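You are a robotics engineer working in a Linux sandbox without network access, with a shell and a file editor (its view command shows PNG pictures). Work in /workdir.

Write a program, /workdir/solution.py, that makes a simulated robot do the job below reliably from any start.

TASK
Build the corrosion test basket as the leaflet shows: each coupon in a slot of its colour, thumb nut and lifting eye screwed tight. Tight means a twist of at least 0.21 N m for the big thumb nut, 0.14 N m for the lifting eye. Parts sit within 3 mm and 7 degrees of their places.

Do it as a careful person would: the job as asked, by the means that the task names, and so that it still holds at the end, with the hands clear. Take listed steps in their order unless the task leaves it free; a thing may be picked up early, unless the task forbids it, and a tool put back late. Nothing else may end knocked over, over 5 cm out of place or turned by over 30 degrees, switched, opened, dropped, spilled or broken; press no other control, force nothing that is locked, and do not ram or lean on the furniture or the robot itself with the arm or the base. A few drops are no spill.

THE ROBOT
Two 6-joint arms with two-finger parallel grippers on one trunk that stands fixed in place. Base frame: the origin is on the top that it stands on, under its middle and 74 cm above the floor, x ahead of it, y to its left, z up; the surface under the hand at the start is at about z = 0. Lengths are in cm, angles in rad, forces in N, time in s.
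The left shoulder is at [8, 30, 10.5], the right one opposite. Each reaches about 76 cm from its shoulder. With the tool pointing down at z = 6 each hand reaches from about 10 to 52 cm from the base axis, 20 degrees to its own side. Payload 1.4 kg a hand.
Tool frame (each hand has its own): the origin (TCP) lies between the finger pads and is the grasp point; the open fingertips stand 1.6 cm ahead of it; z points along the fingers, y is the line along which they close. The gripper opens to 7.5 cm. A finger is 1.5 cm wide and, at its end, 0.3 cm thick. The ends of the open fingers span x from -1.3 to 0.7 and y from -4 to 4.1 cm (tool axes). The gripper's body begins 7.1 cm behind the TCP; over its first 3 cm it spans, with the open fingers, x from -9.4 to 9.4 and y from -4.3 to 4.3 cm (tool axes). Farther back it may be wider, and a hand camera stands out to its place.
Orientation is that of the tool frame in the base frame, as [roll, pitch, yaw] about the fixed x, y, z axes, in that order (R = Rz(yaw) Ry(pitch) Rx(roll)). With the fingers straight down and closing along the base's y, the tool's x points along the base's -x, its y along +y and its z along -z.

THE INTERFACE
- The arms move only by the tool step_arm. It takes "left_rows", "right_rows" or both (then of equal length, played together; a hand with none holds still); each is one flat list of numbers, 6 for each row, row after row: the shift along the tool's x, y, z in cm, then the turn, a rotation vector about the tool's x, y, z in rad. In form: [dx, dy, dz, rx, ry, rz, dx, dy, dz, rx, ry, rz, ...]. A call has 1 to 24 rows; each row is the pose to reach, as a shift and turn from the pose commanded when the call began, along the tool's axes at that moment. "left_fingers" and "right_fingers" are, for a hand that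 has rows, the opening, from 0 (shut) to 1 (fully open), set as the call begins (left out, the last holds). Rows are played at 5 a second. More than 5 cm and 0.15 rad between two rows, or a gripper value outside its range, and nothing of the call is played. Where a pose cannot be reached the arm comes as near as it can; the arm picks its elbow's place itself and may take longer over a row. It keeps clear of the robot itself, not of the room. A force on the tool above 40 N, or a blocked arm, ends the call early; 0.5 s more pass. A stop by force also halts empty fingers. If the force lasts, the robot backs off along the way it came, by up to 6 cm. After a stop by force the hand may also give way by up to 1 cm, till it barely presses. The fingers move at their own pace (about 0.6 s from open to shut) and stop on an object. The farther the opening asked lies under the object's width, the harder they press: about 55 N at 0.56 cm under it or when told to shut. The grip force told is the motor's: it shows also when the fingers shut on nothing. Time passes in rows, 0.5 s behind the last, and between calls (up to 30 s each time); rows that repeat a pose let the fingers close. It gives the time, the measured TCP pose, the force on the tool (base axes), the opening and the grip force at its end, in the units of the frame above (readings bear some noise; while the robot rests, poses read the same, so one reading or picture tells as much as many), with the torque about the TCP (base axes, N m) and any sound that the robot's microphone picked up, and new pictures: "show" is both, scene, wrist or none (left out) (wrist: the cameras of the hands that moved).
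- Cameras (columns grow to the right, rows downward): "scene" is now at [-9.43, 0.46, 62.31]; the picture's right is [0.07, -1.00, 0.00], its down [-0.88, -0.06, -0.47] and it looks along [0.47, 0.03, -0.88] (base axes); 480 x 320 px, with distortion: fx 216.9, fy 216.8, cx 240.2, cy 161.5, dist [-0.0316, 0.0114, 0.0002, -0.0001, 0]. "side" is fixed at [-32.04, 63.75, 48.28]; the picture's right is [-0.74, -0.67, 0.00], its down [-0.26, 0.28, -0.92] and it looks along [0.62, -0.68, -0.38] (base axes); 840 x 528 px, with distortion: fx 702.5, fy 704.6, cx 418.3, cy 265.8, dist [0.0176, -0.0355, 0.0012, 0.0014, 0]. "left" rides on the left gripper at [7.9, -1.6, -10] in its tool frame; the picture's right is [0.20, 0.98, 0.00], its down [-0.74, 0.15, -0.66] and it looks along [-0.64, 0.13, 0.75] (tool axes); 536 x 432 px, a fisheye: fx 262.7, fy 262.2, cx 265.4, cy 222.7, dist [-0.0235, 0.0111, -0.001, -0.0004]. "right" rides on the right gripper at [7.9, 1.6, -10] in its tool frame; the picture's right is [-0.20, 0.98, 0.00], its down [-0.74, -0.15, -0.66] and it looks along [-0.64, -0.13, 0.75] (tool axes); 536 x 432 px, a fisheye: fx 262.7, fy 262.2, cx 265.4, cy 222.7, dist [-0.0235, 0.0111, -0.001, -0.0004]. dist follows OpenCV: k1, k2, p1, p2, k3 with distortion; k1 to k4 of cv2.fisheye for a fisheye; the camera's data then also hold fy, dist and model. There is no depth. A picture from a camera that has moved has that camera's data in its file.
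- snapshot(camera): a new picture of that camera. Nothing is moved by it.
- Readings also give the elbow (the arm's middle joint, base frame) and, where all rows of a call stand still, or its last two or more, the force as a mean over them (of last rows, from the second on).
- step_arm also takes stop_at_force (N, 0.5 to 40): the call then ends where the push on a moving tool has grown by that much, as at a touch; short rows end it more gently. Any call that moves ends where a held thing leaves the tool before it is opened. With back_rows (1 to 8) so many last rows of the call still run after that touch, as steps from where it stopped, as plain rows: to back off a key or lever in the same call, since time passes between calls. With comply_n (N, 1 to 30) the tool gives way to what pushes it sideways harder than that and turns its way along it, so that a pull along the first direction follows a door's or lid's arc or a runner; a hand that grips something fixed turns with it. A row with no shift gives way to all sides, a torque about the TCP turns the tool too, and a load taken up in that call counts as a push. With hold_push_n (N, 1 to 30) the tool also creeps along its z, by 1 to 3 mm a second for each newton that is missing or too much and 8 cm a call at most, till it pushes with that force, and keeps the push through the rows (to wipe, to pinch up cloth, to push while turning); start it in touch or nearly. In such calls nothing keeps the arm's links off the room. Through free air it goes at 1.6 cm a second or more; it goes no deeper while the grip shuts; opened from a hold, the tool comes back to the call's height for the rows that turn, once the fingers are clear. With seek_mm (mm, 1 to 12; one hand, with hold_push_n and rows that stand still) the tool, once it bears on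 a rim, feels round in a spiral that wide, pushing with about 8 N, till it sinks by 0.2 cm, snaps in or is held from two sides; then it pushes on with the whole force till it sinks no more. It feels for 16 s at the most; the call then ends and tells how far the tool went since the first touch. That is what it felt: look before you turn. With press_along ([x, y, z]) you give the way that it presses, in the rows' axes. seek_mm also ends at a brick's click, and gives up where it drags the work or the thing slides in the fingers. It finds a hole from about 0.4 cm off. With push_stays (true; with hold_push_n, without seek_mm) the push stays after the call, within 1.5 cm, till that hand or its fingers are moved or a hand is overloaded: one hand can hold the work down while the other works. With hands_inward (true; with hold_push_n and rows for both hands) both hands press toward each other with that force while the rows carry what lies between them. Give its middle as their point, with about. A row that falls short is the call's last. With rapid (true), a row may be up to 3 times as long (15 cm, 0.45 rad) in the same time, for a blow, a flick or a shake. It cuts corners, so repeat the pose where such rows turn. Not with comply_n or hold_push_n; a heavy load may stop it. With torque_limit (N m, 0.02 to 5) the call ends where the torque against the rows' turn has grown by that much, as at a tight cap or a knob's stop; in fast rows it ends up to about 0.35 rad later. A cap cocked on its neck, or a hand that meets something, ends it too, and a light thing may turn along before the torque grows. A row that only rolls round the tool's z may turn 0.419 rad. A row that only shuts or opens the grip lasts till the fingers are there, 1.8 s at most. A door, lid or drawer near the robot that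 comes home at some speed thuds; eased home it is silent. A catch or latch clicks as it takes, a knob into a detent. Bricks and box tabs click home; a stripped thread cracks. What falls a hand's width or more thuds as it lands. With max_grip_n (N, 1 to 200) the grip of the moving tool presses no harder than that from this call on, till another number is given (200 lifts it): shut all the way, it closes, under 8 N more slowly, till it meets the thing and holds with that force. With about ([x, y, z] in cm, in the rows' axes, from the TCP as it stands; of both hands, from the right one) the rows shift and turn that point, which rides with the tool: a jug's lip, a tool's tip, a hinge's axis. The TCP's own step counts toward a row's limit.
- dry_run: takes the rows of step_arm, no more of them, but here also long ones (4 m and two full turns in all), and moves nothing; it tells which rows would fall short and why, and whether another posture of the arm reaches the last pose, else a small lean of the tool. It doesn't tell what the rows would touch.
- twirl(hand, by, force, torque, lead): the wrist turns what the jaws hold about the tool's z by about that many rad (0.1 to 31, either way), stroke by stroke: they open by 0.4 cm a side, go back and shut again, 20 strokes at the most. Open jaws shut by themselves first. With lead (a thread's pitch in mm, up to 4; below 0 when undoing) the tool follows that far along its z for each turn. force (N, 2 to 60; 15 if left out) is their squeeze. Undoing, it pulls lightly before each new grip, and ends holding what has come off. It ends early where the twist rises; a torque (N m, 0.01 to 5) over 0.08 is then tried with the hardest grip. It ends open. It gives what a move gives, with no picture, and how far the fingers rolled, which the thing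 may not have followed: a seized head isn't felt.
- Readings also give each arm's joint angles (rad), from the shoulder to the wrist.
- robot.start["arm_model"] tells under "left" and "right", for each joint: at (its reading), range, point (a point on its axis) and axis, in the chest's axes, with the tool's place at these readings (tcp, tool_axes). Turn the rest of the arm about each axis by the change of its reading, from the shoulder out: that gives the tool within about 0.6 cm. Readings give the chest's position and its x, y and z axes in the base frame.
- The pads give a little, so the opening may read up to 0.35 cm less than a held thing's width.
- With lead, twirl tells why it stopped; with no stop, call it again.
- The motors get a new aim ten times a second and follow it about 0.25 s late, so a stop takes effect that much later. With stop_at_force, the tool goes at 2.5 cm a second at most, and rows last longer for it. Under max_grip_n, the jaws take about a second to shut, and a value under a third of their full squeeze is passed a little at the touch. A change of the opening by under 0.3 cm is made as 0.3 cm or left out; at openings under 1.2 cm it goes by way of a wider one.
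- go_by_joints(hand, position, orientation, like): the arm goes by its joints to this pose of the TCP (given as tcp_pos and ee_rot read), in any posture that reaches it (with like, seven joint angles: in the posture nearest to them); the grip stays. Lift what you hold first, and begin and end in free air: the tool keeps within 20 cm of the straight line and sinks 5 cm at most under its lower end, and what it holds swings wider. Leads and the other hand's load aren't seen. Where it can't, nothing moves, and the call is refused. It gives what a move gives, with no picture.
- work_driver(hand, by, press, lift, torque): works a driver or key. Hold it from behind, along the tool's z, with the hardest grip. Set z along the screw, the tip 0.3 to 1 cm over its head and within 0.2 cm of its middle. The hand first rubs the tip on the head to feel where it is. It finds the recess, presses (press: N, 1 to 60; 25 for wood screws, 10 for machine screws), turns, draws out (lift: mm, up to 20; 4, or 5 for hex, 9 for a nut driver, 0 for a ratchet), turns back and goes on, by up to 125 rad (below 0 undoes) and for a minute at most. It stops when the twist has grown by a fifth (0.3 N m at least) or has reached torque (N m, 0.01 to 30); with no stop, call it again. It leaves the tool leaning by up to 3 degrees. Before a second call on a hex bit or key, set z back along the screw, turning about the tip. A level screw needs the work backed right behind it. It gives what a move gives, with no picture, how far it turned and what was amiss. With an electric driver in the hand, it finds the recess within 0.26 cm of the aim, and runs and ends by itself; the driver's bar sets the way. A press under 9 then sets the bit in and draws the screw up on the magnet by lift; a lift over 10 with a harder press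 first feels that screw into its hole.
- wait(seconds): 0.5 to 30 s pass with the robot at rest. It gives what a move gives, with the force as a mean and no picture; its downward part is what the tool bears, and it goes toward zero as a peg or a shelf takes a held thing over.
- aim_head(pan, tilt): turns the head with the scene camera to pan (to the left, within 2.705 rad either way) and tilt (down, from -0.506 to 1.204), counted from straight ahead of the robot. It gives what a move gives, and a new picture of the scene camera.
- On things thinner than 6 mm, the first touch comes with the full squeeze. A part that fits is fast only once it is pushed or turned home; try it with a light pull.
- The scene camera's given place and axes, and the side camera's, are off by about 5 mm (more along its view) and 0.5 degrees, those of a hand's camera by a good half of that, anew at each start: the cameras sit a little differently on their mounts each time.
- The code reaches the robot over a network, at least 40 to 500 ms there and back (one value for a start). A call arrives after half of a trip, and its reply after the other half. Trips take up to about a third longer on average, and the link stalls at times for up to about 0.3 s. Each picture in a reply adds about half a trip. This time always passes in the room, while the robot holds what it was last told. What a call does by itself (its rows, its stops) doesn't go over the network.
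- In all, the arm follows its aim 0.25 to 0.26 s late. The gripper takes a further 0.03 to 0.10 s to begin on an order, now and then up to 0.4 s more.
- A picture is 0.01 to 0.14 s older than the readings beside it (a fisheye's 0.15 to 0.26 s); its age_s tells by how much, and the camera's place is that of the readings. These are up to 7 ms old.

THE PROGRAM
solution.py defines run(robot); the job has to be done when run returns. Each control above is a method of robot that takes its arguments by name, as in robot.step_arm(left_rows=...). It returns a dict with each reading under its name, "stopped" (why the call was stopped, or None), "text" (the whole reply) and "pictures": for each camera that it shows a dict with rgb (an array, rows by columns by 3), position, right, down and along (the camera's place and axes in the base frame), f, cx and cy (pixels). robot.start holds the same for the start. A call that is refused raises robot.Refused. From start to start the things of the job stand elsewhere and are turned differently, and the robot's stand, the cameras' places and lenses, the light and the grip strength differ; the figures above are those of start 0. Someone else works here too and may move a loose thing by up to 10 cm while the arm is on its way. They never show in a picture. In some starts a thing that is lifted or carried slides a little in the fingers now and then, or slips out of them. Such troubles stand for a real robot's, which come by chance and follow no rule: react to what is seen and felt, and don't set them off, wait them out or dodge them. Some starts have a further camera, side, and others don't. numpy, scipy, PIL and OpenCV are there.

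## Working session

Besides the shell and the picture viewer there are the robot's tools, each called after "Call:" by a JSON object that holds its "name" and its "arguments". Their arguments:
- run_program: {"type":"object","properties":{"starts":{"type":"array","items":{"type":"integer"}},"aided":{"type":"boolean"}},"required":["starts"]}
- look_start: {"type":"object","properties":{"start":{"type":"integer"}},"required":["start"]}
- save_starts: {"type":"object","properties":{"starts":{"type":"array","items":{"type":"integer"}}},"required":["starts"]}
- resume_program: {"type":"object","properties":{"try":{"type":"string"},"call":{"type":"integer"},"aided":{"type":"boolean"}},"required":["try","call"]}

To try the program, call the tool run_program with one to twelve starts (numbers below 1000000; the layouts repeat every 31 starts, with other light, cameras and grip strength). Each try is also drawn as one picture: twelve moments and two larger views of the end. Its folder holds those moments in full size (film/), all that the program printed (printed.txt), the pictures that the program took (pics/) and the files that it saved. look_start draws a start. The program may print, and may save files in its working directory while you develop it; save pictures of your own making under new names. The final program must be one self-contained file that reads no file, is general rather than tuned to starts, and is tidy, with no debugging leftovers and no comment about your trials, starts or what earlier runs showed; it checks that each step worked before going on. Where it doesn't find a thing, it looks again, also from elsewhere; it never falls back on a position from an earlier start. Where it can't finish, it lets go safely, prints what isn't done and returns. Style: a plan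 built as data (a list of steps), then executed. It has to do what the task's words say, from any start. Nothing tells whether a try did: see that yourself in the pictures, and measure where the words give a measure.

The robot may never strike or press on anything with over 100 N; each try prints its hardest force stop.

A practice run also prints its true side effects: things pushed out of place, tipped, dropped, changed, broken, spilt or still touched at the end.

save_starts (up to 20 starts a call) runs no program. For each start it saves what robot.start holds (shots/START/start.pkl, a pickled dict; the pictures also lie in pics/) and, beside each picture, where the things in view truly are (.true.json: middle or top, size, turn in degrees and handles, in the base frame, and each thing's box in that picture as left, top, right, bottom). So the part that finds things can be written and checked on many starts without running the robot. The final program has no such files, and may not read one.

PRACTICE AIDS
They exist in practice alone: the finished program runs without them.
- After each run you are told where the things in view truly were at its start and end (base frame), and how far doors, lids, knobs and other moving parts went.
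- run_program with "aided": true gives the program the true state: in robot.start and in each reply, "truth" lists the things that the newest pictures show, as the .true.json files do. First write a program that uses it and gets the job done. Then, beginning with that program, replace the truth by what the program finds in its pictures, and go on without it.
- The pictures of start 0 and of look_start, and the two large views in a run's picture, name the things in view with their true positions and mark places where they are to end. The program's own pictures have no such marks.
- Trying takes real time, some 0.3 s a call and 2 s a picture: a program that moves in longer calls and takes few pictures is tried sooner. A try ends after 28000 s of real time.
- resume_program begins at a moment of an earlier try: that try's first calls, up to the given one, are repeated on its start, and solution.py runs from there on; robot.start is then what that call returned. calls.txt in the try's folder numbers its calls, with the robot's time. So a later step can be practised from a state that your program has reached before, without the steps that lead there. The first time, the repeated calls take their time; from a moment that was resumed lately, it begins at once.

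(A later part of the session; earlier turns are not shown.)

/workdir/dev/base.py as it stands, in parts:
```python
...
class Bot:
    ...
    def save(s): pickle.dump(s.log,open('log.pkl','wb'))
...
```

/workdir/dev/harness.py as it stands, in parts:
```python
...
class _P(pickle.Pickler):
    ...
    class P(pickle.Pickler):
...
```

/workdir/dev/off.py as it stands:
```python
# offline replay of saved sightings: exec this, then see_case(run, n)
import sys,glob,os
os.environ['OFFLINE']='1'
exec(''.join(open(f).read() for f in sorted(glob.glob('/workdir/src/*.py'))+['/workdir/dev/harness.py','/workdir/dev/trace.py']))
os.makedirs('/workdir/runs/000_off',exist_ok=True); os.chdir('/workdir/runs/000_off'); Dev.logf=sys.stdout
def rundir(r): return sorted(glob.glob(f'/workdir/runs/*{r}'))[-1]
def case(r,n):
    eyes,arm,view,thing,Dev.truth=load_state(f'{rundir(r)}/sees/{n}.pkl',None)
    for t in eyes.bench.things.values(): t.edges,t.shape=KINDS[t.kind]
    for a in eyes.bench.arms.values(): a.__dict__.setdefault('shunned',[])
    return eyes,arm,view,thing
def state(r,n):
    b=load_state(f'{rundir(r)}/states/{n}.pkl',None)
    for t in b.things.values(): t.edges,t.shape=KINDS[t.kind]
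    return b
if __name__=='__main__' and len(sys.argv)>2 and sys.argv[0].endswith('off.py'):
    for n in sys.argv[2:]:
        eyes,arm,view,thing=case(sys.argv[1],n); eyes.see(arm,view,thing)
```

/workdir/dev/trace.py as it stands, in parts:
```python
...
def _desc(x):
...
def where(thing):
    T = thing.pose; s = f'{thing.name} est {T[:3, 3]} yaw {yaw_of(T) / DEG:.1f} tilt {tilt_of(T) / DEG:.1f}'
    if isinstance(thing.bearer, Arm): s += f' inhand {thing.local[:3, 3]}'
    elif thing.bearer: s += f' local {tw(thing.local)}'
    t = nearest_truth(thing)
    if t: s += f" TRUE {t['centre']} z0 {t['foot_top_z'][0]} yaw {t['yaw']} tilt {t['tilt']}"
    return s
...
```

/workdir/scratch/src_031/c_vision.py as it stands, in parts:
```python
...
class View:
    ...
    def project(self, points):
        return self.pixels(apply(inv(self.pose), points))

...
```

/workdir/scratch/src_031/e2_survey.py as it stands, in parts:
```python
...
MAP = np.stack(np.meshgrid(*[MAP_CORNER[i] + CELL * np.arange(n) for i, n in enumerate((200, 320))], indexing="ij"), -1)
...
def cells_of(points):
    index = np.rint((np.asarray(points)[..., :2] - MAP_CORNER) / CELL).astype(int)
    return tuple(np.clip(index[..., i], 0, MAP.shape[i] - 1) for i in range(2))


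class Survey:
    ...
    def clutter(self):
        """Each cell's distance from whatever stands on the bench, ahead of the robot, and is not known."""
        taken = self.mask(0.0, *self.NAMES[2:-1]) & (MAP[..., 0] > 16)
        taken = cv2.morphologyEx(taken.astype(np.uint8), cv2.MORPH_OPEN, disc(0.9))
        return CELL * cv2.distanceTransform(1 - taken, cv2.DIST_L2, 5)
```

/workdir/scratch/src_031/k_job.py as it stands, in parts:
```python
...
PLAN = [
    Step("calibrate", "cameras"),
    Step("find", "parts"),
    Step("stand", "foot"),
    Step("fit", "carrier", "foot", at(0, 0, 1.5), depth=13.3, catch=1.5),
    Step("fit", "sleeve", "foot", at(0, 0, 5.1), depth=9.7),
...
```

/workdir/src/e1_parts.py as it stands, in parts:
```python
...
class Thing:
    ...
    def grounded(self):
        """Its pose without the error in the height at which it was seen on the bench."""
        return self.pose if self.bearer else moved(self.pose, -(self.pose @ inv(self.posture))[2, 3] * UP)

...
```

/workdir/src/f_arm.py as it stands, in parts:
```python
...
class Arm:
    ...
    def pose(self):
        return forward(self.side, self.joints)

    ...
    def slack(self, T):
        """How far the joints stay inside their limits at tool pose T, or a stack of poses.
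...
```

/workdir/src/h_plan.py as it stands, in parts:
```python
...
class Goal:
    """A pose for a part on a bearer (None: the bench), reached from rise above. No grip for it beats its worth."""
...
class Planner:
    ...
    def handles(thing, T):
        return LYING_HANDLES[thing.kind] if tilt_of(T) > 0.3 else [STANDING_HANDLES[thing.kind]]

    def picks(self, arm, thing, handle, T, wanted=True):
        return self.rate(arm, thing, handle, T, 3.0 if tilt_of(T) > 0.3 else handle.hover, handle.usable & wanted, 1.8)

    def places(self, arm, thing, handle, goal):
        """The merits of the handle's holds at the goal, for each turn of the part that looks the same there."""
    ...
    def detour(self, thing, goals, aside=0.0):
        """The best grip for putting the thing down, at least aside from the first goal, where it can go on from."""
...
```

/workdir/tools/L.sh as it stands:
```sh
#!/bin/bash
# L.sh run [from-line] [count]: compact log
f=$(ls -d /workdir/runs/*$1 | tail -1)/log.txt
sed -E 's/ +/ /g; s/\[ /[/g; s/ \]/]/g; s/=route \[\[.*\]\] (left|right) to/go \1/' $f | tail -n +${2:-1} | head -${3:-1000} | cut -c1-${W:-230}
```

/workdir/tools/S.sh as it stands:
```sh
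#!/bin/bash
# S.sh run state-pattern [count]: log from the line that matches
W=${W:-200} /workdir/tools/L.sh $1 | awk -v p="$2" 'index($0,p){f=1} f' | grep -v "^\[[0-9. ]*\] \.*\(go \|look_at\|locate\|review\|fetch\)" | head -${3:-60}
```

View /workdir/runs/032_start119/film.png

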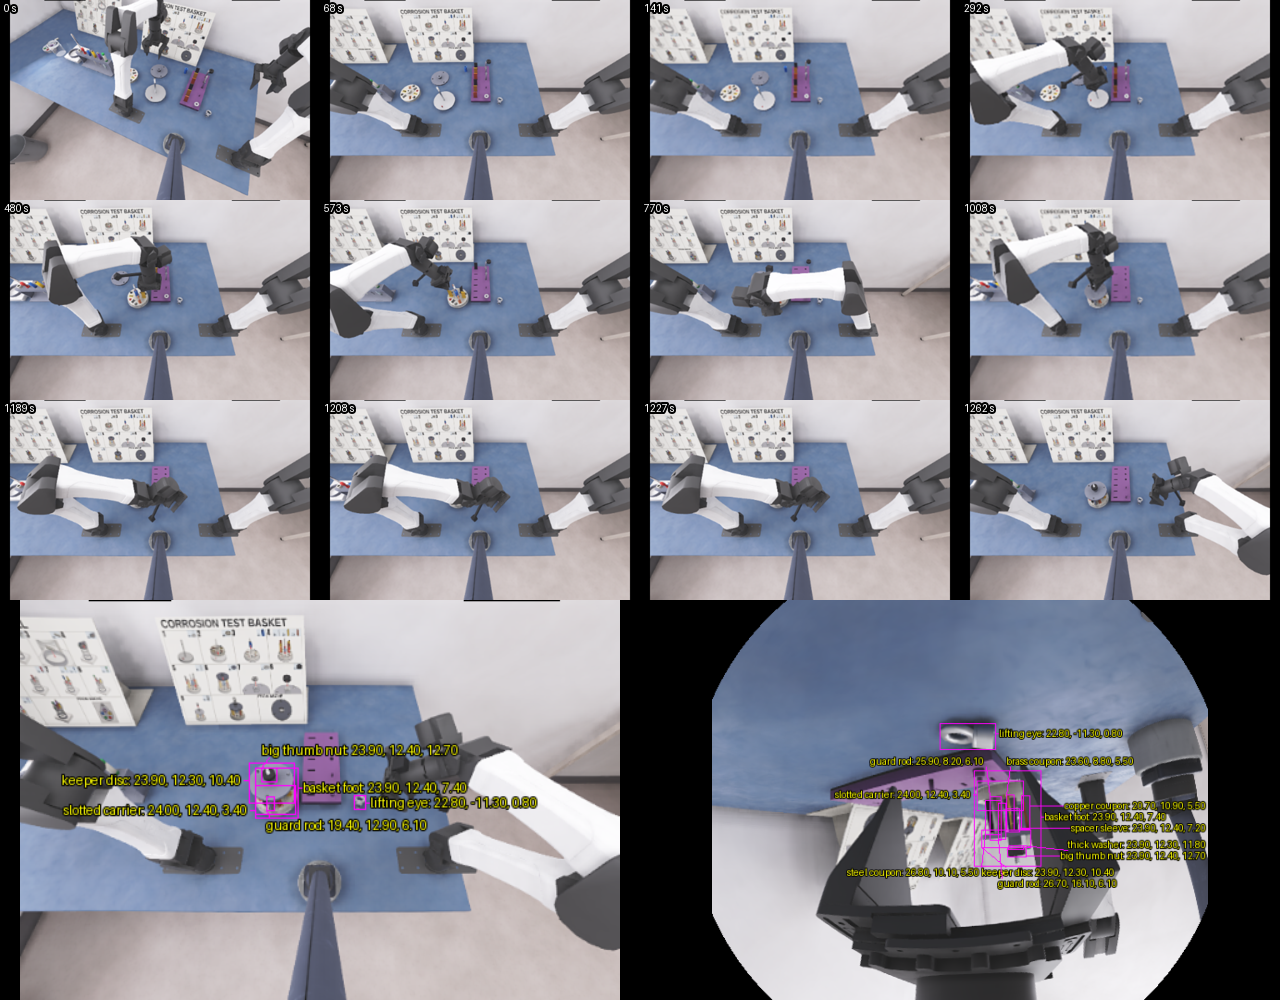

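```bash
cd /workdir && W=220 tools/L.sh 032_start119 | tail -32 | head -24; cat > scratch/q1.py <<'EOF'
exec(open('/workdir/dev/off.py').read().split("if __name__")[0])
b=state('032_start119',547); P=b.planner; t=b.things['eye']; st=PLAN[18]; base=b.things['foot']
print(where(t)); print(t.pose)
goal=Goal(base.pose@st.seat,base,st.depth+.8)
for arm in b.arms:
    for h in P.handles(t,t.pose):
        m=P.picks(arm,t,h,t.grounded); print(arm.side,h.width,'picks',m.max(),(m>0).sum(),'usable',h.usable.sum(),'places',P.places(arm,t,h,goal).max())
        tools=t.grounded@h.holds[h.usable]
        print('   slack',np.round(arm.slack(tools),2))
        print('   merit',np.round(m[h.usable],2))
t0=time.time(); g=P.detour(t,[goal]); print(_desc(g),time.time()-t0)
EOF
python3 scratch/q1.py
```

```text
[591 1237.6] .=fingers None tcp [19.23 -7.34 6.22] lean 50 gap 7.5 F [0.4 -0.1 0.1] lag [2 6 -3 -7 -7 -2]
[592 1239.3] fit <fit eye>
[592 1239.3] .fetch <fit eye>
[592 1239.3] ..review
[593 1239.3] ..locate eye
[593 1239.3] ...look_at eye [left,right]
[593 1239.3] ....go left [8.27 61.97 24.86] lean 28
[595 1251.7] ....go right [21.67 -17.7 7.05] lean 40
[598 1261.5] fit222 sight_rack share 0.74 n 80 moved [-0.26 -0.39 0.09 -0.65 1.66 -0.54]
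[598 1261.5] fit223 spot_eye share 0.41 n 29 moved [0.15 0. -0.18 0.05 0.08 7.36]
[598 1261.5] ....=see True right eye est [20.47 -10.6 1.23] yaw 69.2 tilt 103.0 TRUE [22.8, -11.3, 0.8] z0 -0.7 yaw 74.0 tilt 104
[598 1261.5] TROUBLE no grip suits the eye
[598 1261.5] Traceback (most recent call last):
 File "solution.py", line 2458, in go_on
 b.perform(step)
 ~~~~~~~~~^^^^^^
 File "solution.py", line 2244, in perform
 return getattr(self, step.action)(step)
 ~~~~~~~~~~~~~~~~~~~~~~~~~~^^^^^^
 File "solution.py", line 2396, in g
 try: r = f(self, *a, **k)
 ~^^^^^^^^^^^^^^^
 File "solution.py", line 2149, in fit
 self.fetch(step)
eye est [ 20.99 -10.79   1.77] yaw 73.5 tilt 103.0
[[  0.28   0.22   0.93  20.99]
 [  0.96  -0.06  -0.28 -10.79]
 [  0.     0.97  -0.22   1.77]
 [  0.     0.     0.     1.  ]]
left 3.1 picks 0.0 0 usable 10 places 1.796713008104919
   slack [-0.87 -0.35 -0.83 -0.3  -0.8  -0.27 -0.72  0.12 -0.86  0.36]
   merit [0. 0. 0. 0. 0. 0. 0. 0. 0. 0.]
left 2.1 picks 0.0 0 usable 108 places 0.0
   slack [ 0.16  0.08  0.01 -1.34 -1.18 -1.02  0.12  0.06  0.01 -1.37 -1.26 -1.15  0.07  0.02 -0.   -1.86 -1.28 -1.21  0.   -0.03 -0.03 -1.93 -1.28 -1.25 -0.08 -0.09 -0.07 -2.1
 -1.25 -1.26 -0.18 -0.16 -0.25 -2.17 -1.18 -1.25 -0.29 -0.25 -0.56 -2.12 -0.94 -1.23 -0.42 -0.38 -0.66 -2.06 -2.19 -1.17 -0.57 -0.66 -0.75 -1.99 -2.11 -2.21 -2.06 -2.17
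 -2.28 -0.47 -0.56 -0.67 -2.12 -2.26 -0.83 -0.34 -0.46 -0.58 -2.18 -0.88 -0.74  0.09 -0.36 -0.49 -2.23 -0.81 -0.94  0.35 -0.08 -0.41 -2.29 -0.74 -1.01  0.56  0.18 -0.34
 -0.87 -0.97 -1.04  0.74  0.39 -0.04 -0.81 -1.04 -1.05  0.9   0.57  0.21 -1.05 -1.06 -1.03  1.05  0.74  0.41 -1.09 -1.03 -0.98  1.02  0.9   0.61]
   merit [0. 0. 0. 0. 0. 0. 0. 0. 0. 0. 0. 0. 0. 0. 0. 0. 0. 0. 0. 0. 0. 0. 0. 0. 0. 0. 0. 0. 0. 0. 0. 0. 0. 0. 0. 0. 0. 0. 0. 0. 0. 0. 0. 0. 0. 0. 0. 0. 0. 0. 0. 0. 0. 0. 0. 0.
 0. 0. 0. 0. 0. 0. 0. 0. 0. 0. 0. 0. 0. 0. 0. 0. 0. 0. 0. 0. 0. 0. 0. 0. 0. 0. 0. 0. 0. 0. 0. 0. 0. 0. 0. 0. 0. 0. 0. 0. 0. 0. 0. 0. 0. 0. 0. 0. 0. 0. 0. 0.]
right 3.1 picks 0.0 0 usable 10 places 1.9039499454563478
   slack [-1.8   0.43 -1.8   0.49 -1.8   0.54 -1.82  0.63 -1.87  0.71]
   merit [0. 0. 0. 0. 0. 0. 0. 0. 0. 0.]
right 2.1 picks 0.0 0 usable 108 places 0.0
   slack [ 0.59  0.58  0.45 -0.87 -0.8  -0.73  0.56  0.59  0.42 -0.98 -0.91 -0.85  0.47  0.53  0.42 -2.16 -1.01 -0.96  0.37  0.4   0.44 -2.09 -1.08 -1.04  0.27  0.27  0.29 -2.04
 -1.15 -1.12  0.16  0.14  0.12 -2.01 -2.02 -1.17  0.06 -0.   -0.06 -2.   -1.99 -1.21 -0.05 -0.15 -0.25 -2.01 -1.22 -1.23 -0.17 -0.3  -0.45 -2.04 -1.21 -1.23 -1.31 -1.32
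 -1.31  0.05  0.22  0.37 -1.87 -1.35 -1.34  0.14  0.34  0.53 -1.85 -1.85 -1.35  0.23  0.45  0.66 -1.85 -1.86 -1.33  0.31  0.54  0.71 -1.86 -1.88 -1.3   0.39  0.62  0.62
 -1.9  -1.93 -1.24  0.45  0.69  0.55 -1.96 -2.01 -1.15  0.5   0.71  0.49 -2.07 -1.09 -1.04  0.54  0.66  0.44 -0.98 -0.92 -0.87  0.56  0.58  0.42]
   merit [0. 0. 0. 0. 0. 0. 0. 0. 0. 0. 0. 0. 0. 0. 0. 0. 0. 0. 0. 0. 0. 0. 0. 0. 0. 0. 0. 0. 0. 0. 0. 0. 0. 0. 0. 0. 0. 0. 0. 0. 0. 0. 0. 0. 0. 0. 0. 0. 0. 0. 0. 0. 0. 0. 0. 0.
 0. 0. 0. 0. 0. 0. 0. 0. 0. 0. 0. 0. 0. 0. 0. 0. 0. 0. 0. 0. 0. 0. 0. 0. 0. 0. 0. 0. 0. 0. 0. 0. 0. 0. 0. 0. 0. 0. 0. 0. 0. 0. 0. 0. 0. 0. 0. 0. 0. 0. 0. 0.]
grip(0.0 None w0 lean 0/0 to None) 0.9714972972869873
```

```bash
cd /workdir && cat > scratch/q1.py <<'EOF'
exec(open('/workdir/dev/off.py').read().split("if __name__")[0])
b=state('032_start119',547); P=b.planner; t=b.things['eye']
print(b.bench.clutter[cells_of(t.middle)])
c=b.bench.clutter
S=b.backdrop
cols=np.array([[60,90,160],[30,45,80],[255,255,255],[160,160,160],[20,20,20],[0,0,255],[160,0,160],[255,128,0],[0,255,0]],np.uint8)
A=cv2.resize(cols[S.colours],None,fx=2,fy=2,interpolation=0); B=cv2.resize(S.view.rgb.astype(np.uint8),None,fx=2,fy=2,interpolation=cv2.INTER_CUBIC)
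uv=S.view.project(np.c_[MAP[c==0],np.zeros((c==0).sum())])*2
for u,v in uv: cv2.circle(B,(int(u),int(v)),0,(255,0,0))
Image.fromarray(np.r_[A,B]).save('/workdir/scratch/a.png')
EOF
python3 scratch/q1.py; W=200 tools/L.sh 032_start119 | grep -a " eye" | head -8
```

```text
0.0
[18 45.6] locate eye
[18 45.6] .look_at eye [left,right]
[23 61.6] ..=see False left eye est [8.4 50.64 1.41] yaw 0.0 tilt 103.0 TRUE [22.8, -11.3, 0.8] z0 -0.7 yaw 74.0 tilt 104
[24 61.6] .hunt eye
[27 67.6] ..inspect eye [24.06 38.]
[31 75.6] ...=see False left eye est [22.78 39. 1.41] yaw 60.4 tilt 103.0 TRUE [22.8, -11.3, 0.8] z0 -0.7 yaw 74.0 tilt 104
[31 75.6] ...look_at eye [left,right]
[33 80.3] ....=see False left eye est [22.78 39. 1.41] yaw 60.4 tilt 103.0 TRUE [22.8, -11.3, 0.8] z0 -0.7 yaw 74.0 tilt 104
```

View /workdir/scratch/a.png

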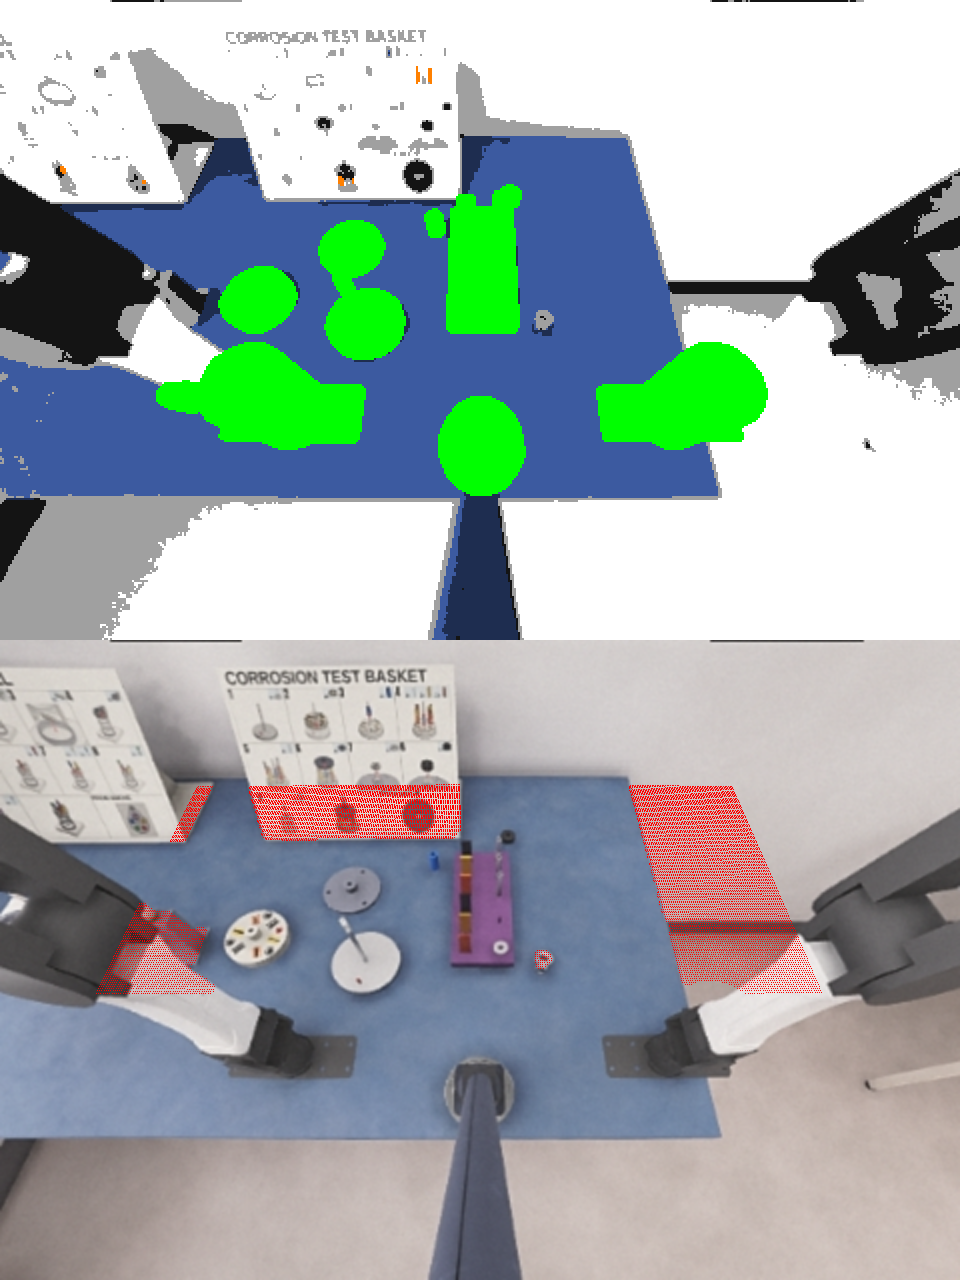

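```bash
cd /workdir && W=190 tools/S.sh 032_start120 "14 fit keeper" 44; echo; W=190 tools/L.sh 032_start128 | grep -a -B7 -A12 "TROUBLE the right arm cannot" | head -48
```

```text
[278 582.2] STATE 278 14 fit keeper
[278 582.2] fit <fit keeper>
[279 582.2] ..pick keeper grip(2.4 left w2.4 lean 20/20 to foot)
[284 603.5] fit150 sight_foot share 0.69 n 110 moved [-0.52 0.16 -0.16 0.81 -0.34 -0.18]
[284 603.5] fit151 sight_keeper share 0.95 n 94 moved [-0.13 -0.07 -0.21 0.83 -0.72 0.07]
[284 603.5] ...=see False left keeper est [41.23 31.06 0.] yaw 84.5 tilt 0.0 TRUE [41.4, 31.0, 1.2] z0 0.0 yaw -35.0 tilt 0
[286 608.4] fit152 sight_keeper share 0.99 n 101 moved [-0.02 -0. -0.17 0.84 -0.56 0.3]
[286 608.4] .....=see False left keeper est [41.23 31.06 0.] yaw 84.5 tilt 0.0 TRUE [41.4, 31.0, 1.2] z0 0.0 yaw -35.0 tilt 0
[289 612.2] fit153 sight_keeper share 1.00 n 102 moved [0.21 -0.08 -0.32 0.46 -0.43 -0.43]
[289 612.2] .....=see True left keeper est [41.27 31.1 -0.49] yaw 84.4 tilt 0.6 TRUE [41.4, 31.0, 1.2] z0 0.0 yaw -35.0 tilt 0
[289 612.2] ..=pick None tcp [38.61 28.35 11.51] lean 20 gap 7.5 F [-1.1 -0.6 0.2] lag [2 2 -5 3 -4 -2]
[290 612.2] ..pick keeper grip(2.4 left w2.4 lean 20/20 to foot)
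[292 618.9] fit154 sight_foot share 0.64 n 97 moved [-0.63 0.25 -0.23 0.8 -0.58 0.3]
[292 618.9] fit155 sight_keeper share 0.95 n 93 moved [-0.11 -0.05 -0.22 0.83 -0.78 0.58]
[292 618.9] ...=see False left keeper est [41.27 31.1 -0.49] yaw 84.4 tilt 0.6 TRUE [41.4, 31.0, 1.2] z0 0.0 yaw -35.0 tilt 0
[294 623.9] fit156 sight_keeper share 0.99 n 101 moved [-0.02 -0.01 -0.16 0.64 -0.54 -0.03]
[294 623.9] .....=see False left keeper est [41.27 31.1 -0.49] yaw 84.4 tilt 0.6 TRUE [41.4, 31.0, 1.2] z0 0.0 yaw -35.0 tilt 0
[297 627.6] fit157 sight_keeper share 1.00 n 102 moved [0.11 -0.07 -0.08 0.46 -0.51 -0.19]
[297 627.6] .....=see True left keeper est [41.25 31.15 -0.46] yaw 84.7 tilt 0.7 TRUE [41.4, 31.0, 1.2] z0 0.0 yaw -35.0 tilt 0
[297 627.6] ..=pick None tcp [38.54 28.42 10.92] lean 20 gap 7.5 F [0.8 -0.1 0.1] lag [-1 1 -7 0 0 -1]
[298 627.6] ..pick keeper grip(2.4 left w2.4 lean 20/20 to foot)
[300 634.5] fit158 sight_foot share 0.59 n 88 moved [-0.54 0.19 -0.18 0.77 -0.38 0.08]
[300 634.5] fit159 sight_keeper share 0.98 n 96 moved [-0.13 -0.04 -0.19 0.83 -0.72 0.35]
[300 634.5] ...=see False left keeper est [41.25 31.15 -0.46] yaw 84.7 tilt 0.7 TRUE [41.4, 31.0, 1.2] z0 0.0 yaw -35.0 tilt 0
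[302 639.4] fit160 sight_keeper share 0.99 n 101 moved [-0.01 -0.05 -0.15 0.6 -0.54 -0.07]
[302 639.4] .....=see False left keeper est [41.25 31.15 -0.46] yaw 84.7 tilt 0.7 TRUE [41.4, 31.0, 1.2] z0 0.0 yaw -35.0 tilt 0
[305 643.1] fit161 sight_keeper share 0.98 n 100 moved [-0.01 -0.06 -0.08 0.49 -0.42 -0.14]
[305 643.1] .....=see True left keeper est [41.25 31.07 -0.46] yaw 84.7 tilt 0.6 TRUE [41.4, 31.0, 1.2] z0 0.0 yaw -35.0 tilt 0
[305 643.1] ..=pick None tcp [38.59 28.42 10.89] lean 20 gap 7.5 F [-0.1 -0.3 -1.5] lag [-1 3 -11 9 2 1]
[306 643.1] ..pick keeper grip(2.4 left w2.4 lean 20/20 to foot)
[308 647.7] fit162 sight_keeper share 0.93 n 86 moved [0.02 -0. -0.1 0.91 -0.63 0.43]
[308 647.7] ...=see False left keeper est [41.25 31.07 -0.46] yaw 84.7 tilt 0.6 TRUE [41.4, 31.0, 1.2] z0 0.0 yaw -35.0 tilt 0
[310 650.6] fit163 sight_keeper share 0.97 n 99 moved [0.01 -0.06 -0.14 0.56 -0.44 0.01]
[310 650.6] .....=see False left keeper est [41.25 31.07 -0.46] yaw 84.7 tilt 0.6 TRUE [41.4, 31.0, 1.2] z0 0.0 yaw -35.0 tilt 0
[313 654.4] fit164 sight_keeper share 0.99 n 101 moved [0.04 -0.07 -0.04 0.43 -0.39 -0.47]
[313 654.4] .....=see True left keeper est [41.25 31.09 -0.42] yaw 84.5 tilt 0.6 TRUE [41.4, 31.0, 1.2] z0 0.0 yaw -35.0 tilt 0
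[313 654.4] ..=pick None tcp [38.59 28.31 11.1] lean 20 gap 7.5 F [0.3 -0.3 0.5] lag [-1 1 0 -3 4 1]
[314 654.4] ..pick keeper grip(2.4 left w2.4 lean 20/20 to foot)
[316 661.0] fit165 sight_foot share 0.64 n 96 moved [-0.44 0.15 -0.12 0.78 -0.35 -0.02]
[316 661.0] fit166 sight_keeper share 0.95 n 93 moved [-0.09 -0.05 -0.12 0.82 -0.68 0.51]
[316 661.0] ...=see False left keeper est [41.25 31.09 -0.42] yaw 84.5 tilt 0.6 TRUE [41.4, 31.0, 1.2] z0 0.0 yaw -35.0 tilt 0
[318 666.0] fit167 sight_keeper share 0.99 n 101 moved [0.03 -0.02 -0.12 0.67 -0.54 -0.21]
[318 666.0] .....=see False left keeper est [41.25 31.09 -0.42] yaw 84.5 tilt 0.6 TRUE [41.4, 31.0, 1.2] z0 0.0 yaw -35.0 tilt 0
[321 669.8] fit168 sight_keeper share 1.00 n 102 moved [-0.05 -0.06 -0.02 0.45 -0.36 -0.26]

[490 941.6] ...=see False right foot est [22.44 -1.86 0.] yaw 131.9 tilt 0.0 TRUE [22.9, -1.3, 7.4] z0 0.0 yaw 131.0 tilt 0
[490 941.6] ...look_at foot [right]
[490 941.6] ....go right [18.66 -8.33 13.99] lean 30
[493 949.2] fit210 sight_foot share 0.79 n 116 moved [0.03 -0.09 -0.05 0.33 -0.34 -0.38]
[493 949.2] ....=see True right foot est [22.37 -1.9 0.13] yaw 131.5 tilt 0.5 TRUE [22.9, -1.3, 7.4] z0 0.0 yaw 131.0 tilt 0
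[495 955.4] ...=settle None miss [-0.02 -0.08 0.05] rot [-0.1 -0.04 0.12] droop [4 -7 0 0 1 -1]
[496 957.6] ...=push_to 1.00 to -0.30 rel [0.1 -0.04 0.7 -1.27 1.6 0.5] F [-0.4 -1.7 1.2]
[496 957.6] TROUBLE the right arm cannot reach a pose
[496 957.6] recover <fit eye>
[497 959.0] fit <fit eye>
[497 959.0] .fetch <fit eye>
[497 959.0] ..put_down eye
[497 959.0] ...go right [42.59 -7.09 4.88] lean 2
[500 966.5] fit211 in_hand_eye share 0.53 n 37 moved [-0. 0.01 0.02 -0.27 -0.77 -0.67]
[500 966.5] fit212 in_hand_eye share 0.53 n 37 moved [-0. 0.01 0.02 -0.27 -0.77 -0.67]
[500 966.5] fit213 in_hand_eye share 0.50 n 35 moved [0.08 0.01 0.04 -0.28 2.04 -0.7]
[500 966.5] fit214 in_hand_eye share 0.53 n 37 moved [0.03 0.01 -0.02 -0.16 -0.47 -0.44]
[500 966.5] fit215 in_hand_eye share 0.66 n 45 moved [0.04 0.02 0.08 -0.11 1.01 -0.2]
[500 966.5] fit216 in_hand_eye share 0.56 n 39 moved [0.08 0.03 0.01 -0.14 2.77 -0.47]
[500 966.5] ...=see True right eye est [42.21 -9.91 4.72] yaw 171.3 tilt 101.5 inhand [2.96 0.03 0.65] TRUE [43.2, -6.8, 4.4] z0 2.8 yaw 172.0 tilt 102
--
[533 1024.1] fit246 in_hand_eye share 0.61 n 42 moved [-0. -0. -0.01 0.23 -0.14 0.07]
[533 1024.1] fit247 in_hand_eye share 0.61 n 42 moved [-0. -0. -0.01 0.23 -0.14 0.07]
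[533 1024.1] fit248 in_hand_eye share 0.61 n 42 moved [-0. -0. -0.01 0.23 -0.14 0.07]
[533 1024.1] ...=see True right eye est [23.52 -3.97 16.42] yaw 176.5 tilt 2.0 inhand [2.96 0.04 0.63] TRUE [24.1, -3.2, 18.7] z0 16.3 yaw 178.0 tilt 1
[533 1024.1] fit249 sight_foot share 0.76 n 28 moved [-0.02 0.04 0.01 -0.17 -0.03 -0.01]
[533 1024.1] ...=see True right foot est [22.33 -1.95 0.13] yaw 131.7 tilt 0.1 TRUE [22.9, -1.3, 7.4] z0 0.0 yaw 131.0 tilt 0
[535 1027.4] ...=settle None miss [0.07 0.01 0.03] rot [0.02 -0.19 0.08] droop [4 -7 0 0 1 -1]
[535 1027.4] TROUBLE the right arm cannot reach a pose
[535 1027.4] recover <fit eye>
[536 1028.6] fit <fit eye>
[536 1028.6] .fetch <fit eye>
[536 1028.6] ..put_down eye
[536 1028.6] ...go right [42.82 -6.82 4.93] lean 2
[539 1036.1] fit250 in_hand_eye share 0.53 n 37 moved [0. 0. 0.01 -0.17 -1.37 -0.47]
[539 1036.1] fit251 in_hand_eye share 0.56 n 39 moved [-0.03 -0. -0.05 -0.15 -1.54 -0.51]
[539 1036.1] fit252 in_hand_eye share 0.57 n 40 moved [0.08 0. 0.03 -0.14 1.43 -0.49]
[539 1036.1] fit253 in_hand_eye share 0.55 n 38 moved [0.03 0.02 -0.06 -0.12 0.32 -0.16]
[539 1036.1] fit254 in_hand_eye share 0.54 n 37 moved [0.05 0.02 0.02 -0.09 0.38 -0.1]
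[539 1036.1] fit255 in_hand_eye share 0.53 n 37 moved [0.05 0.04 0.03 -0.11 2.56 -0.35]
[539 1036.1] ...=see True right eye est [42.33 -9.73 4.74] yaw 170.1 tilt 101.0 inhand [2.97 0.02 0.71] TRUE [43.4, -6.6, 4.4] z0 2.9 yaw 171.0 tilt 102
--
[575 1099.9] fit285 in_hand_eye share 0.60 n 42 moved [0. 0. -0. 0.04 0.06 -0.04]
[575 1099.9] fit286 in_hand_eye share 0.60 n 42 moved [0. 0. -0. 0.04 0.06 -0.04]
[575 1099.9] fit287 in_hand_eye share 0.60 n 42 moved [0. 0. -0. 0.04 0.06 -0.04]
[575 1099.9] ...=see True right eye est [23.66 -4.08 16.43] yaw 176.8 tilt 1.1 inhand [3.14 -0.01 0.54] TRUE [24.2, -3.2, 18.8] z0 16.4 yaw 178.0 tilt 1
[575 1099.9] fit288 sight_foot share 0.86 n 25 moved [-0.1 0.16 0.04 0.13 -0.21 -0.01]
[575 1099.9] ...=see True right foot est [22.35 -1.96 0.04] yaw 131.8 tilt 0.2 TRUE [22.9, -1.3, 7.4] z0 0.0 yaw 131.0 tilt 0
```

```bash
cd /workdir && W=190 tools/S.sh 032_start128 "18 fit eye" 400 | grep -av "in_hand\|sight_\|spot_\|refine_" | head -64; W=170 tools/L.sh 032_start120 | grep -a -B1 "=see.* left \(foot\|keeper\|carrier\|rack\)" | grep -av "^--" | head -24
```

```text
[472 911.0] STATE 472 18 fit eye
[472 911.0] fit <fit eye>
[473 911.0] ..pick eye grip(1.1 right w3.1 lean 80/100 to foot)
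[475 915.9] ...=see True right eye est [42.16 -10.04 1.28] yaw 170.7 tilt 103.0 TRUE [43.1, -6.8, 0.8] z0 -0.7 yaw 171.0 tilt 104
[475 915.9] ..=pick None tcp [43.5 -5.48 4.95] lean 2 gap 4.93 F [-3.6 -2.7 -1.] lag [4 0 13 -6 -5 0]
[476 915.9] ..pick eye grip(1.2 right w3.1 lean 80/100 to foot)
[478 918.3] ...=see True right eye est [42.13 -10.03 1.31] yaw 170.9 tilt 103.0 TRUE [43.1, -6.8, 0.8] z0 -0.7 yaw 171.0 tilt 104
[481 925.2] ...=settle None miss [0.07 -0.06 -0.09] rot [0.08 0.09 0.16] droop [4 -7 0 0 1 -1]
[482 927.0] ...=fingers None tcp [42.62 -6.99 1.75] lean 3 gap 3.17 F [-0.8 -0.2 0.5] lag [3 -6 2 -3 1 -1]
[483 929.0] ..=pick None tcp [42.71 -6.97 4.91] lean 3 gap 3.17 F [-1.4 -0.8 -1.2] lag [5 -7 2 3 0 0]
[483 929.0] .insert eye 0.70 0.00
[483 929.0] ..take_aim eye 0.70
[486 936.4] ...=see True right eye est [24.55 -0.67 16.56] yaw 176.8 tilt 1.5 inhand [2.96 0.06 0.57] TRUE [25.0, 0.2, 18.9] z0 16.5 yaw 178.0 tilt 1
[486 936.4] ...=see False right foot est [22.44 -1.86 0.] yaw 131.9 tilt 0.0 TRUE [22.9, -1.3, 7.4] z0 0.0 yaw 131.0 tilt 0
[488 938.9] ...=see True right eye est [21.82 -1.66 17.84] yaw 177.2 tilt 2.2 inhand [2.96 0.06 0.58] TRUE [22.4, -0.9, 20.2] z0 17.7 yaw 178.0 tilt 1
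[488 938.9] ...=see False right foot est [22.44 -1.86 0.] yaw 131.9 tilt 0.0 TRUE [22.9, -1.3, 7.4] z0 0.0 yaw 131.0 tilt 0
[490 941.6] ...=see True right eye est [23.52 -3.97 16.5] yaw 176.6 tilt 2.2 inhand [2.95 0.06 0.59] TRUE [24.1, -3.2, 18.8] z0 16.4 yaw 178.0 tilt 1
[490 941.6] ...=see False right foot est [22.44 -1.86 0.] yaw 131.9 tilt 0.0 TRUE [22.9, -1.3, 7.4] z0 0.0 yaw 131.0 tilt 0
[493 949.2] ....=see True right foot est [22.37 -1.9 0.13] yaw 131.5 tilt 0.5 TRUE [22.9, -1.3, 7.4] z0 0.0 yaw 131.0 tilt 0
[495 955.4] ...=settle None miss [-0.02 -0.08 0.05] rot [-0.1 -0.04 0.12] droop [4 -7 0 0 1 -1]
[496 957.6] ...=push_to 1.00 to -0.30 rel [0.1 -0.04 0.7 -1.27 1.6 0.5] F [-0.4 -1.7 1.2]
[496 957.6] TROUBLE the right arm cannot reach a pose
[496 957.6] recover <fit eye>
[497 959.0] fit <fit eye>
[497 959.0] ..put_down eye
[500 966.5] ...=see True right eye est [42.21 -9.91 4.72] yaw 171.3 tilt 101.5 inhand [2.96 0.03 0.65] TRUE [43.2, -6.8, 4.4] z0 2.8 yaw 172.0 tilt 102
[501 969.6] ...let_go eye
[503 971.8] ....=fingers None tcp [42.58 -7.05 2.15] lean 2 gap 3.97 F [-1.5 -1.3 0.1] lag [5 -3 -2 0 0 -1]
[506 977.2] .....=see True right eye est [42.33 -9.96 1.26] yaw 170.3 tilt 103.0 TRUE [43.3, -6.7, 0.9] z0 -0.7 yaw 172.0 tilt 104
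[507 977.2] ..pick eye grip(1.1 right w3.1 lean 80/100 to foot)
[509 982.2] ...=see True right eye est [42.17 -9.86 1.27] yaw 170.4 tilt 103.0 TRUE [43.3, -6.7, 0.9] z0 -0.7 yaw 172.0 tilt 104
[510 984.4] ...=settle None miss [0.05 -0.03 0.24] rot [0.01 -0.14 0.06] droop [4 -7 0 0 1 -1]
[511 986.2] ...=fingers None tcp [42.8 -6.81 1.91] lean 3 gap 3.17 F [0.3 -0.4 -0.1] lag [7 -6 9 -6 -2 -2]
[512 988.3] ..=pick None tcp [43. -6.78 5.41] lean 2 gap 3.17 F [1.9 1.2 0.1] lag [6 -2 9 -1 0 -2]
[512 988.3] ..put_down eye
[514 989.8] ...=see True right eye est [42.03 -9.98 4.38] yaw 169.4 tilt 103.2 inhand [3.05 0.05 0.78] TRUE [43.3, -6.8, 4.0] z0 2.4 yaw 170.0 tilt 103
[515 992.8] ...let_go eye
[517 995.1] ....=fingers None tcp [43.01 -6.64 2.59] lean 2 gap 3.97 F [0.3 1. 0.8] lag [6 -6 18 -10 0 0]
[520 1000.5] .....=see True right eye est [42.37 -9.88 1.27] yaw 170.6 tilt 103.0 TRUE [43.4, -6.7, 0.9] z0 -0.7 yaw 171.0 tilt 104
[521 1000.5] ..pick eye grip(1.1 right w3.1 lean 80/100 to foot)
[523 1005.5] ...=see True right eye est [42.3 -9.75 1.32] yaw 169.7 tilt 103.0 TRUE [43.4, -6.7, 0.9] z0 -0.7 yaw 171.0 tilt 104
[524 1007.7] ...=settle None miss [-0.07 -0.12 0.03] rot [-0.07 0.08 -0.12] droop [4 -7 0 0 1 -1]
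[525 1009.6] ...=fingers None tcp [42.85 -6.79 1.81] lean 3 gap 3.17 F [0.8 -0.7 0.4] lag [5 -3 -4 1 1 -3]
[526 1011.6] ..=pick None tcp [42.96 -6.82 4.99] lean 3 gap 3.17 F [0. 0.3 -0.7] lag [6 -3 -3 6 0 -1]
[526 1011.6] .insert eye 0.70 0.00
[526 1011.6] ..take_aim eye 0.70
[529 1019.0] ...=see True right eye est [24.58 -0.73 16.61] yaw 176.5 tilt 1.4 inhand [2.96 0.04 0.62] TRUE [25.1, 0.2, 18.9] z0 16.5 yaw 177.0 tilt 1
[529 1019.0] ...=see False right foot est [22.4 -1.87 0.] yaw 131.7 tilt 0.0 TRUE [22.9, -1.3, 7.4] z0 0.0 yaw 131.0 tilt 0
[531 1021.5] ...=see True right eye est [21.85 -1.75 17.88] yaw 176.7 tilt 2.0 inhand [2.96 0.04 0.63] TRUE [22.4, -1.0, 20.2] z0 17.8 yaw 178.0 tilt 1
[531 1021.5] ...=see False right foot est [22.4 -1.87 0.] yaw 131.7 tilt 0.0 TRUE [22.9, -1.3, 7.4] z0 0.0 yaw 131.0 tilt 0
[533 1024.1] ...=see True right eye est [23.52 -3.97 16.42] yaw 176.5 tilt 2.0 inhand [2.96 0.04 0.63] TRUE [24.1, -3.2, 18.7] z0 16.3 yaw 178.0 tilt 1
[533 1024.1] ...=see True right foot est [22.33 -1.95 0.13] yaw 131.7 tilt 0.1 TRUE [22.9, -1.3, 7.4] z0 0.0 yaw 131.0 tilt 0
[535 1027.4] ...=settle None miss [0.07 0.01 0.03] rot [0.02 -0.19 0.08] droop [4 -7 0 0 1 -1]
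[535 1027.4] TROUBLE the right arm cannot reach a pose
[535 1027.4] recover <fit eye>
[536 1028.6] fit <fit eye>
[536 1028.6] ..put_down eye
[539 1036.1] ...=see True right eye est [42.33 -9.73 4.74] yaw 170.1 tilt 101.0 inhand [2.97 0.02 0.71] TRUE [43.4, -6.6, 4.4] z0 2.9 yaw 171.0 tilt 102
[540 1039.2] ...let_go eye
[542 1041.5] ....=fingers None tcp [43.01 -6.8 2.21] lean 3 gap 3.97 F [0.9 0.5 0.] lag [6 -7 6 -1 -1 -2]
[545 1046.8] .....=see True right eye est [42.64 -9.5 1.22] yaw 169.9 tilt 103.0 TRUE [43.6, -6.3, 0.9] z0 -0.7 yaw 171.0 tilt 104
[546 1046.8] ..pick eye grip(1.1 right w3.1 lean 80/100 to foot)
[548 1051.8] ...=see True right eye est [42.52 -9.42 1.26] yaw 169.5 tilt 103.0 TRUE [43.6, -6.3, 0.9] z0 -0.7 yaw 171.0 tilt 104
[551 1058.8] ...=settle None miss [0.1 0.05 0.33] rot [0.25 -0.32 0.02] droop [4 -3 3 -5 -1 -1]
[11 24.4] fit4 sight_keeper share 0.95 n 97 moved [-0. -0.01 -0.01 -0.09 -0.13 0.48]
[11 24.4] ..=see True left keeper est [41.5 30.34 -0.] yaw 80.8 tilt 0.1 TRUE [41.4, 31.0, 1.2] z0 0.0 yaw -35.0 tilt 0
[13 28.1] fit6 sight_carrier share 0.95 n 208 moved [-0.03 0.01 -0.04 0.07 -0.02 0.92]
[13 28.1] ..=see True left carrier est [21.86 29.42 0.02] yaw -159.1 tilt 0.1 TRUE [22.0, 30.1, 1.8] z0 0.0 yaw -155.0 tilt 0
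[15 32.3] fit9 sight_foot share 0.84 n 108 moved [-0. 0. -0. 0.06 0.06 -1.53]
[15 32.3] ..=see True left foot est [22.83 13.43 0.04] yaw 168.0 tilt 0.6 TRUE [23.0, 14.0, 7.4] z0 0.0 yaw 170.0 tilt 0
[23 46.5] fit15 sight_rack share 0.80 n 345 moved [-0.14 0.16 0.35 -1.21 0.4 0.25]
[23 46.5] ..=see False left rack est [23.1 -9.1 0.] yaw -11.3 tilt 0.0
[26 52.7] fit16 sight_rack share 0.86 n 371 moved [0.02 0.24 0.36 -1.25 0.07 -0.06]
[26 52.7] ..=see True left rack est [24.02 -8.68 0.31] yaw -10.5 tilt 0.4
[29 70.1] fit19 sight_foot share 0.82 n 106 moved [0.09 0.06 0.09 0.25 0. 1.13]
[29 70.1] ..=see True left foot est [23.27 14.04 0.08] yaw 172.0 tilt 0.2 TRUE [23.0, 14.0, 7.4] z0 0.0 yaw 170.0 tilt 0
[35 84.7] fit25 in_hand_foot share 0.91 n 93 moved [0.23 -0.01 0.08 0.2 -1.21 1.]
[35 84.7] ..=see True left foot est [25.5 8.96 2.88] yaw 80.1 tilt 1.0 inhand [3.72 0.01 11.54] TRUE [25.2, 9.0, 10.2] z0 2.7 yaw 79.0 tilt 1
[41 96.3] fit28 sight_foot share 0.88 n 113 moved [-0. 0. 0. -0.04 0.04 0.06]
[41 96.3] ....=see True left foot est [25.72 9.46 0.18] yaw 81.0 tilt 0.4 TRUE [25.4, 9.3, 7.4] z0 0.0 yaw 80.0 tilt 0
[44 102.2] fit29 sight_carrier share 0.99 n 189 moved [0.03 -0.01 0.12 -0.37 0.12 -0.97]
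[44 102.2] ...=see True left carrier est [21.98 30.28 0.02] yaw -155.5 tilt 0.1 TRUE [22.0, 30.1, 1.8] z0 0.0 yaw -155.0 tilt 0
[51 119.2] fit35 in_hand_carrier share 0.96 n 173 moved [0.02 -0.01 -0.01 -0.22 0.21 0.13]
[51 119.2] ...=see True left carrier est [25.72 -1.22 16.42] yaw 80.5 tilt 0.2 inhand [-1.13 -0. 3.47] TRUE [24.9, -1.2, 17.7] z0 15.8 yaw 80.0 tilt 1
[51 119.2] fit36 sight_foot share 0.83 n 86 moved [-0.11 0.03 0.16 0.24 0.93 -1.13]
[51 119.2] ...=see True left foot est [26.04 9.24 0.19] yaw 79.8 tilt 0.6 TRUE [25.4, 9.3, 7.4] z0 0.0 yaw 80.0 tilt 0
[59 136.2] fit42 in_hand_carrier share 0.97 n 173 moved [0.08 -0. -0.09 0.06 -0.08 -0.01]
[59 136.2] ...=see True left carrier est [26.21 -1.08 16.78] yaw 80.1 tilt 0.9 inhand [-1.15 -0.01 3.47] TRUE [25.3, -1.1, 18.1] z0 16.3 yaw 80.0 tilt 0
```

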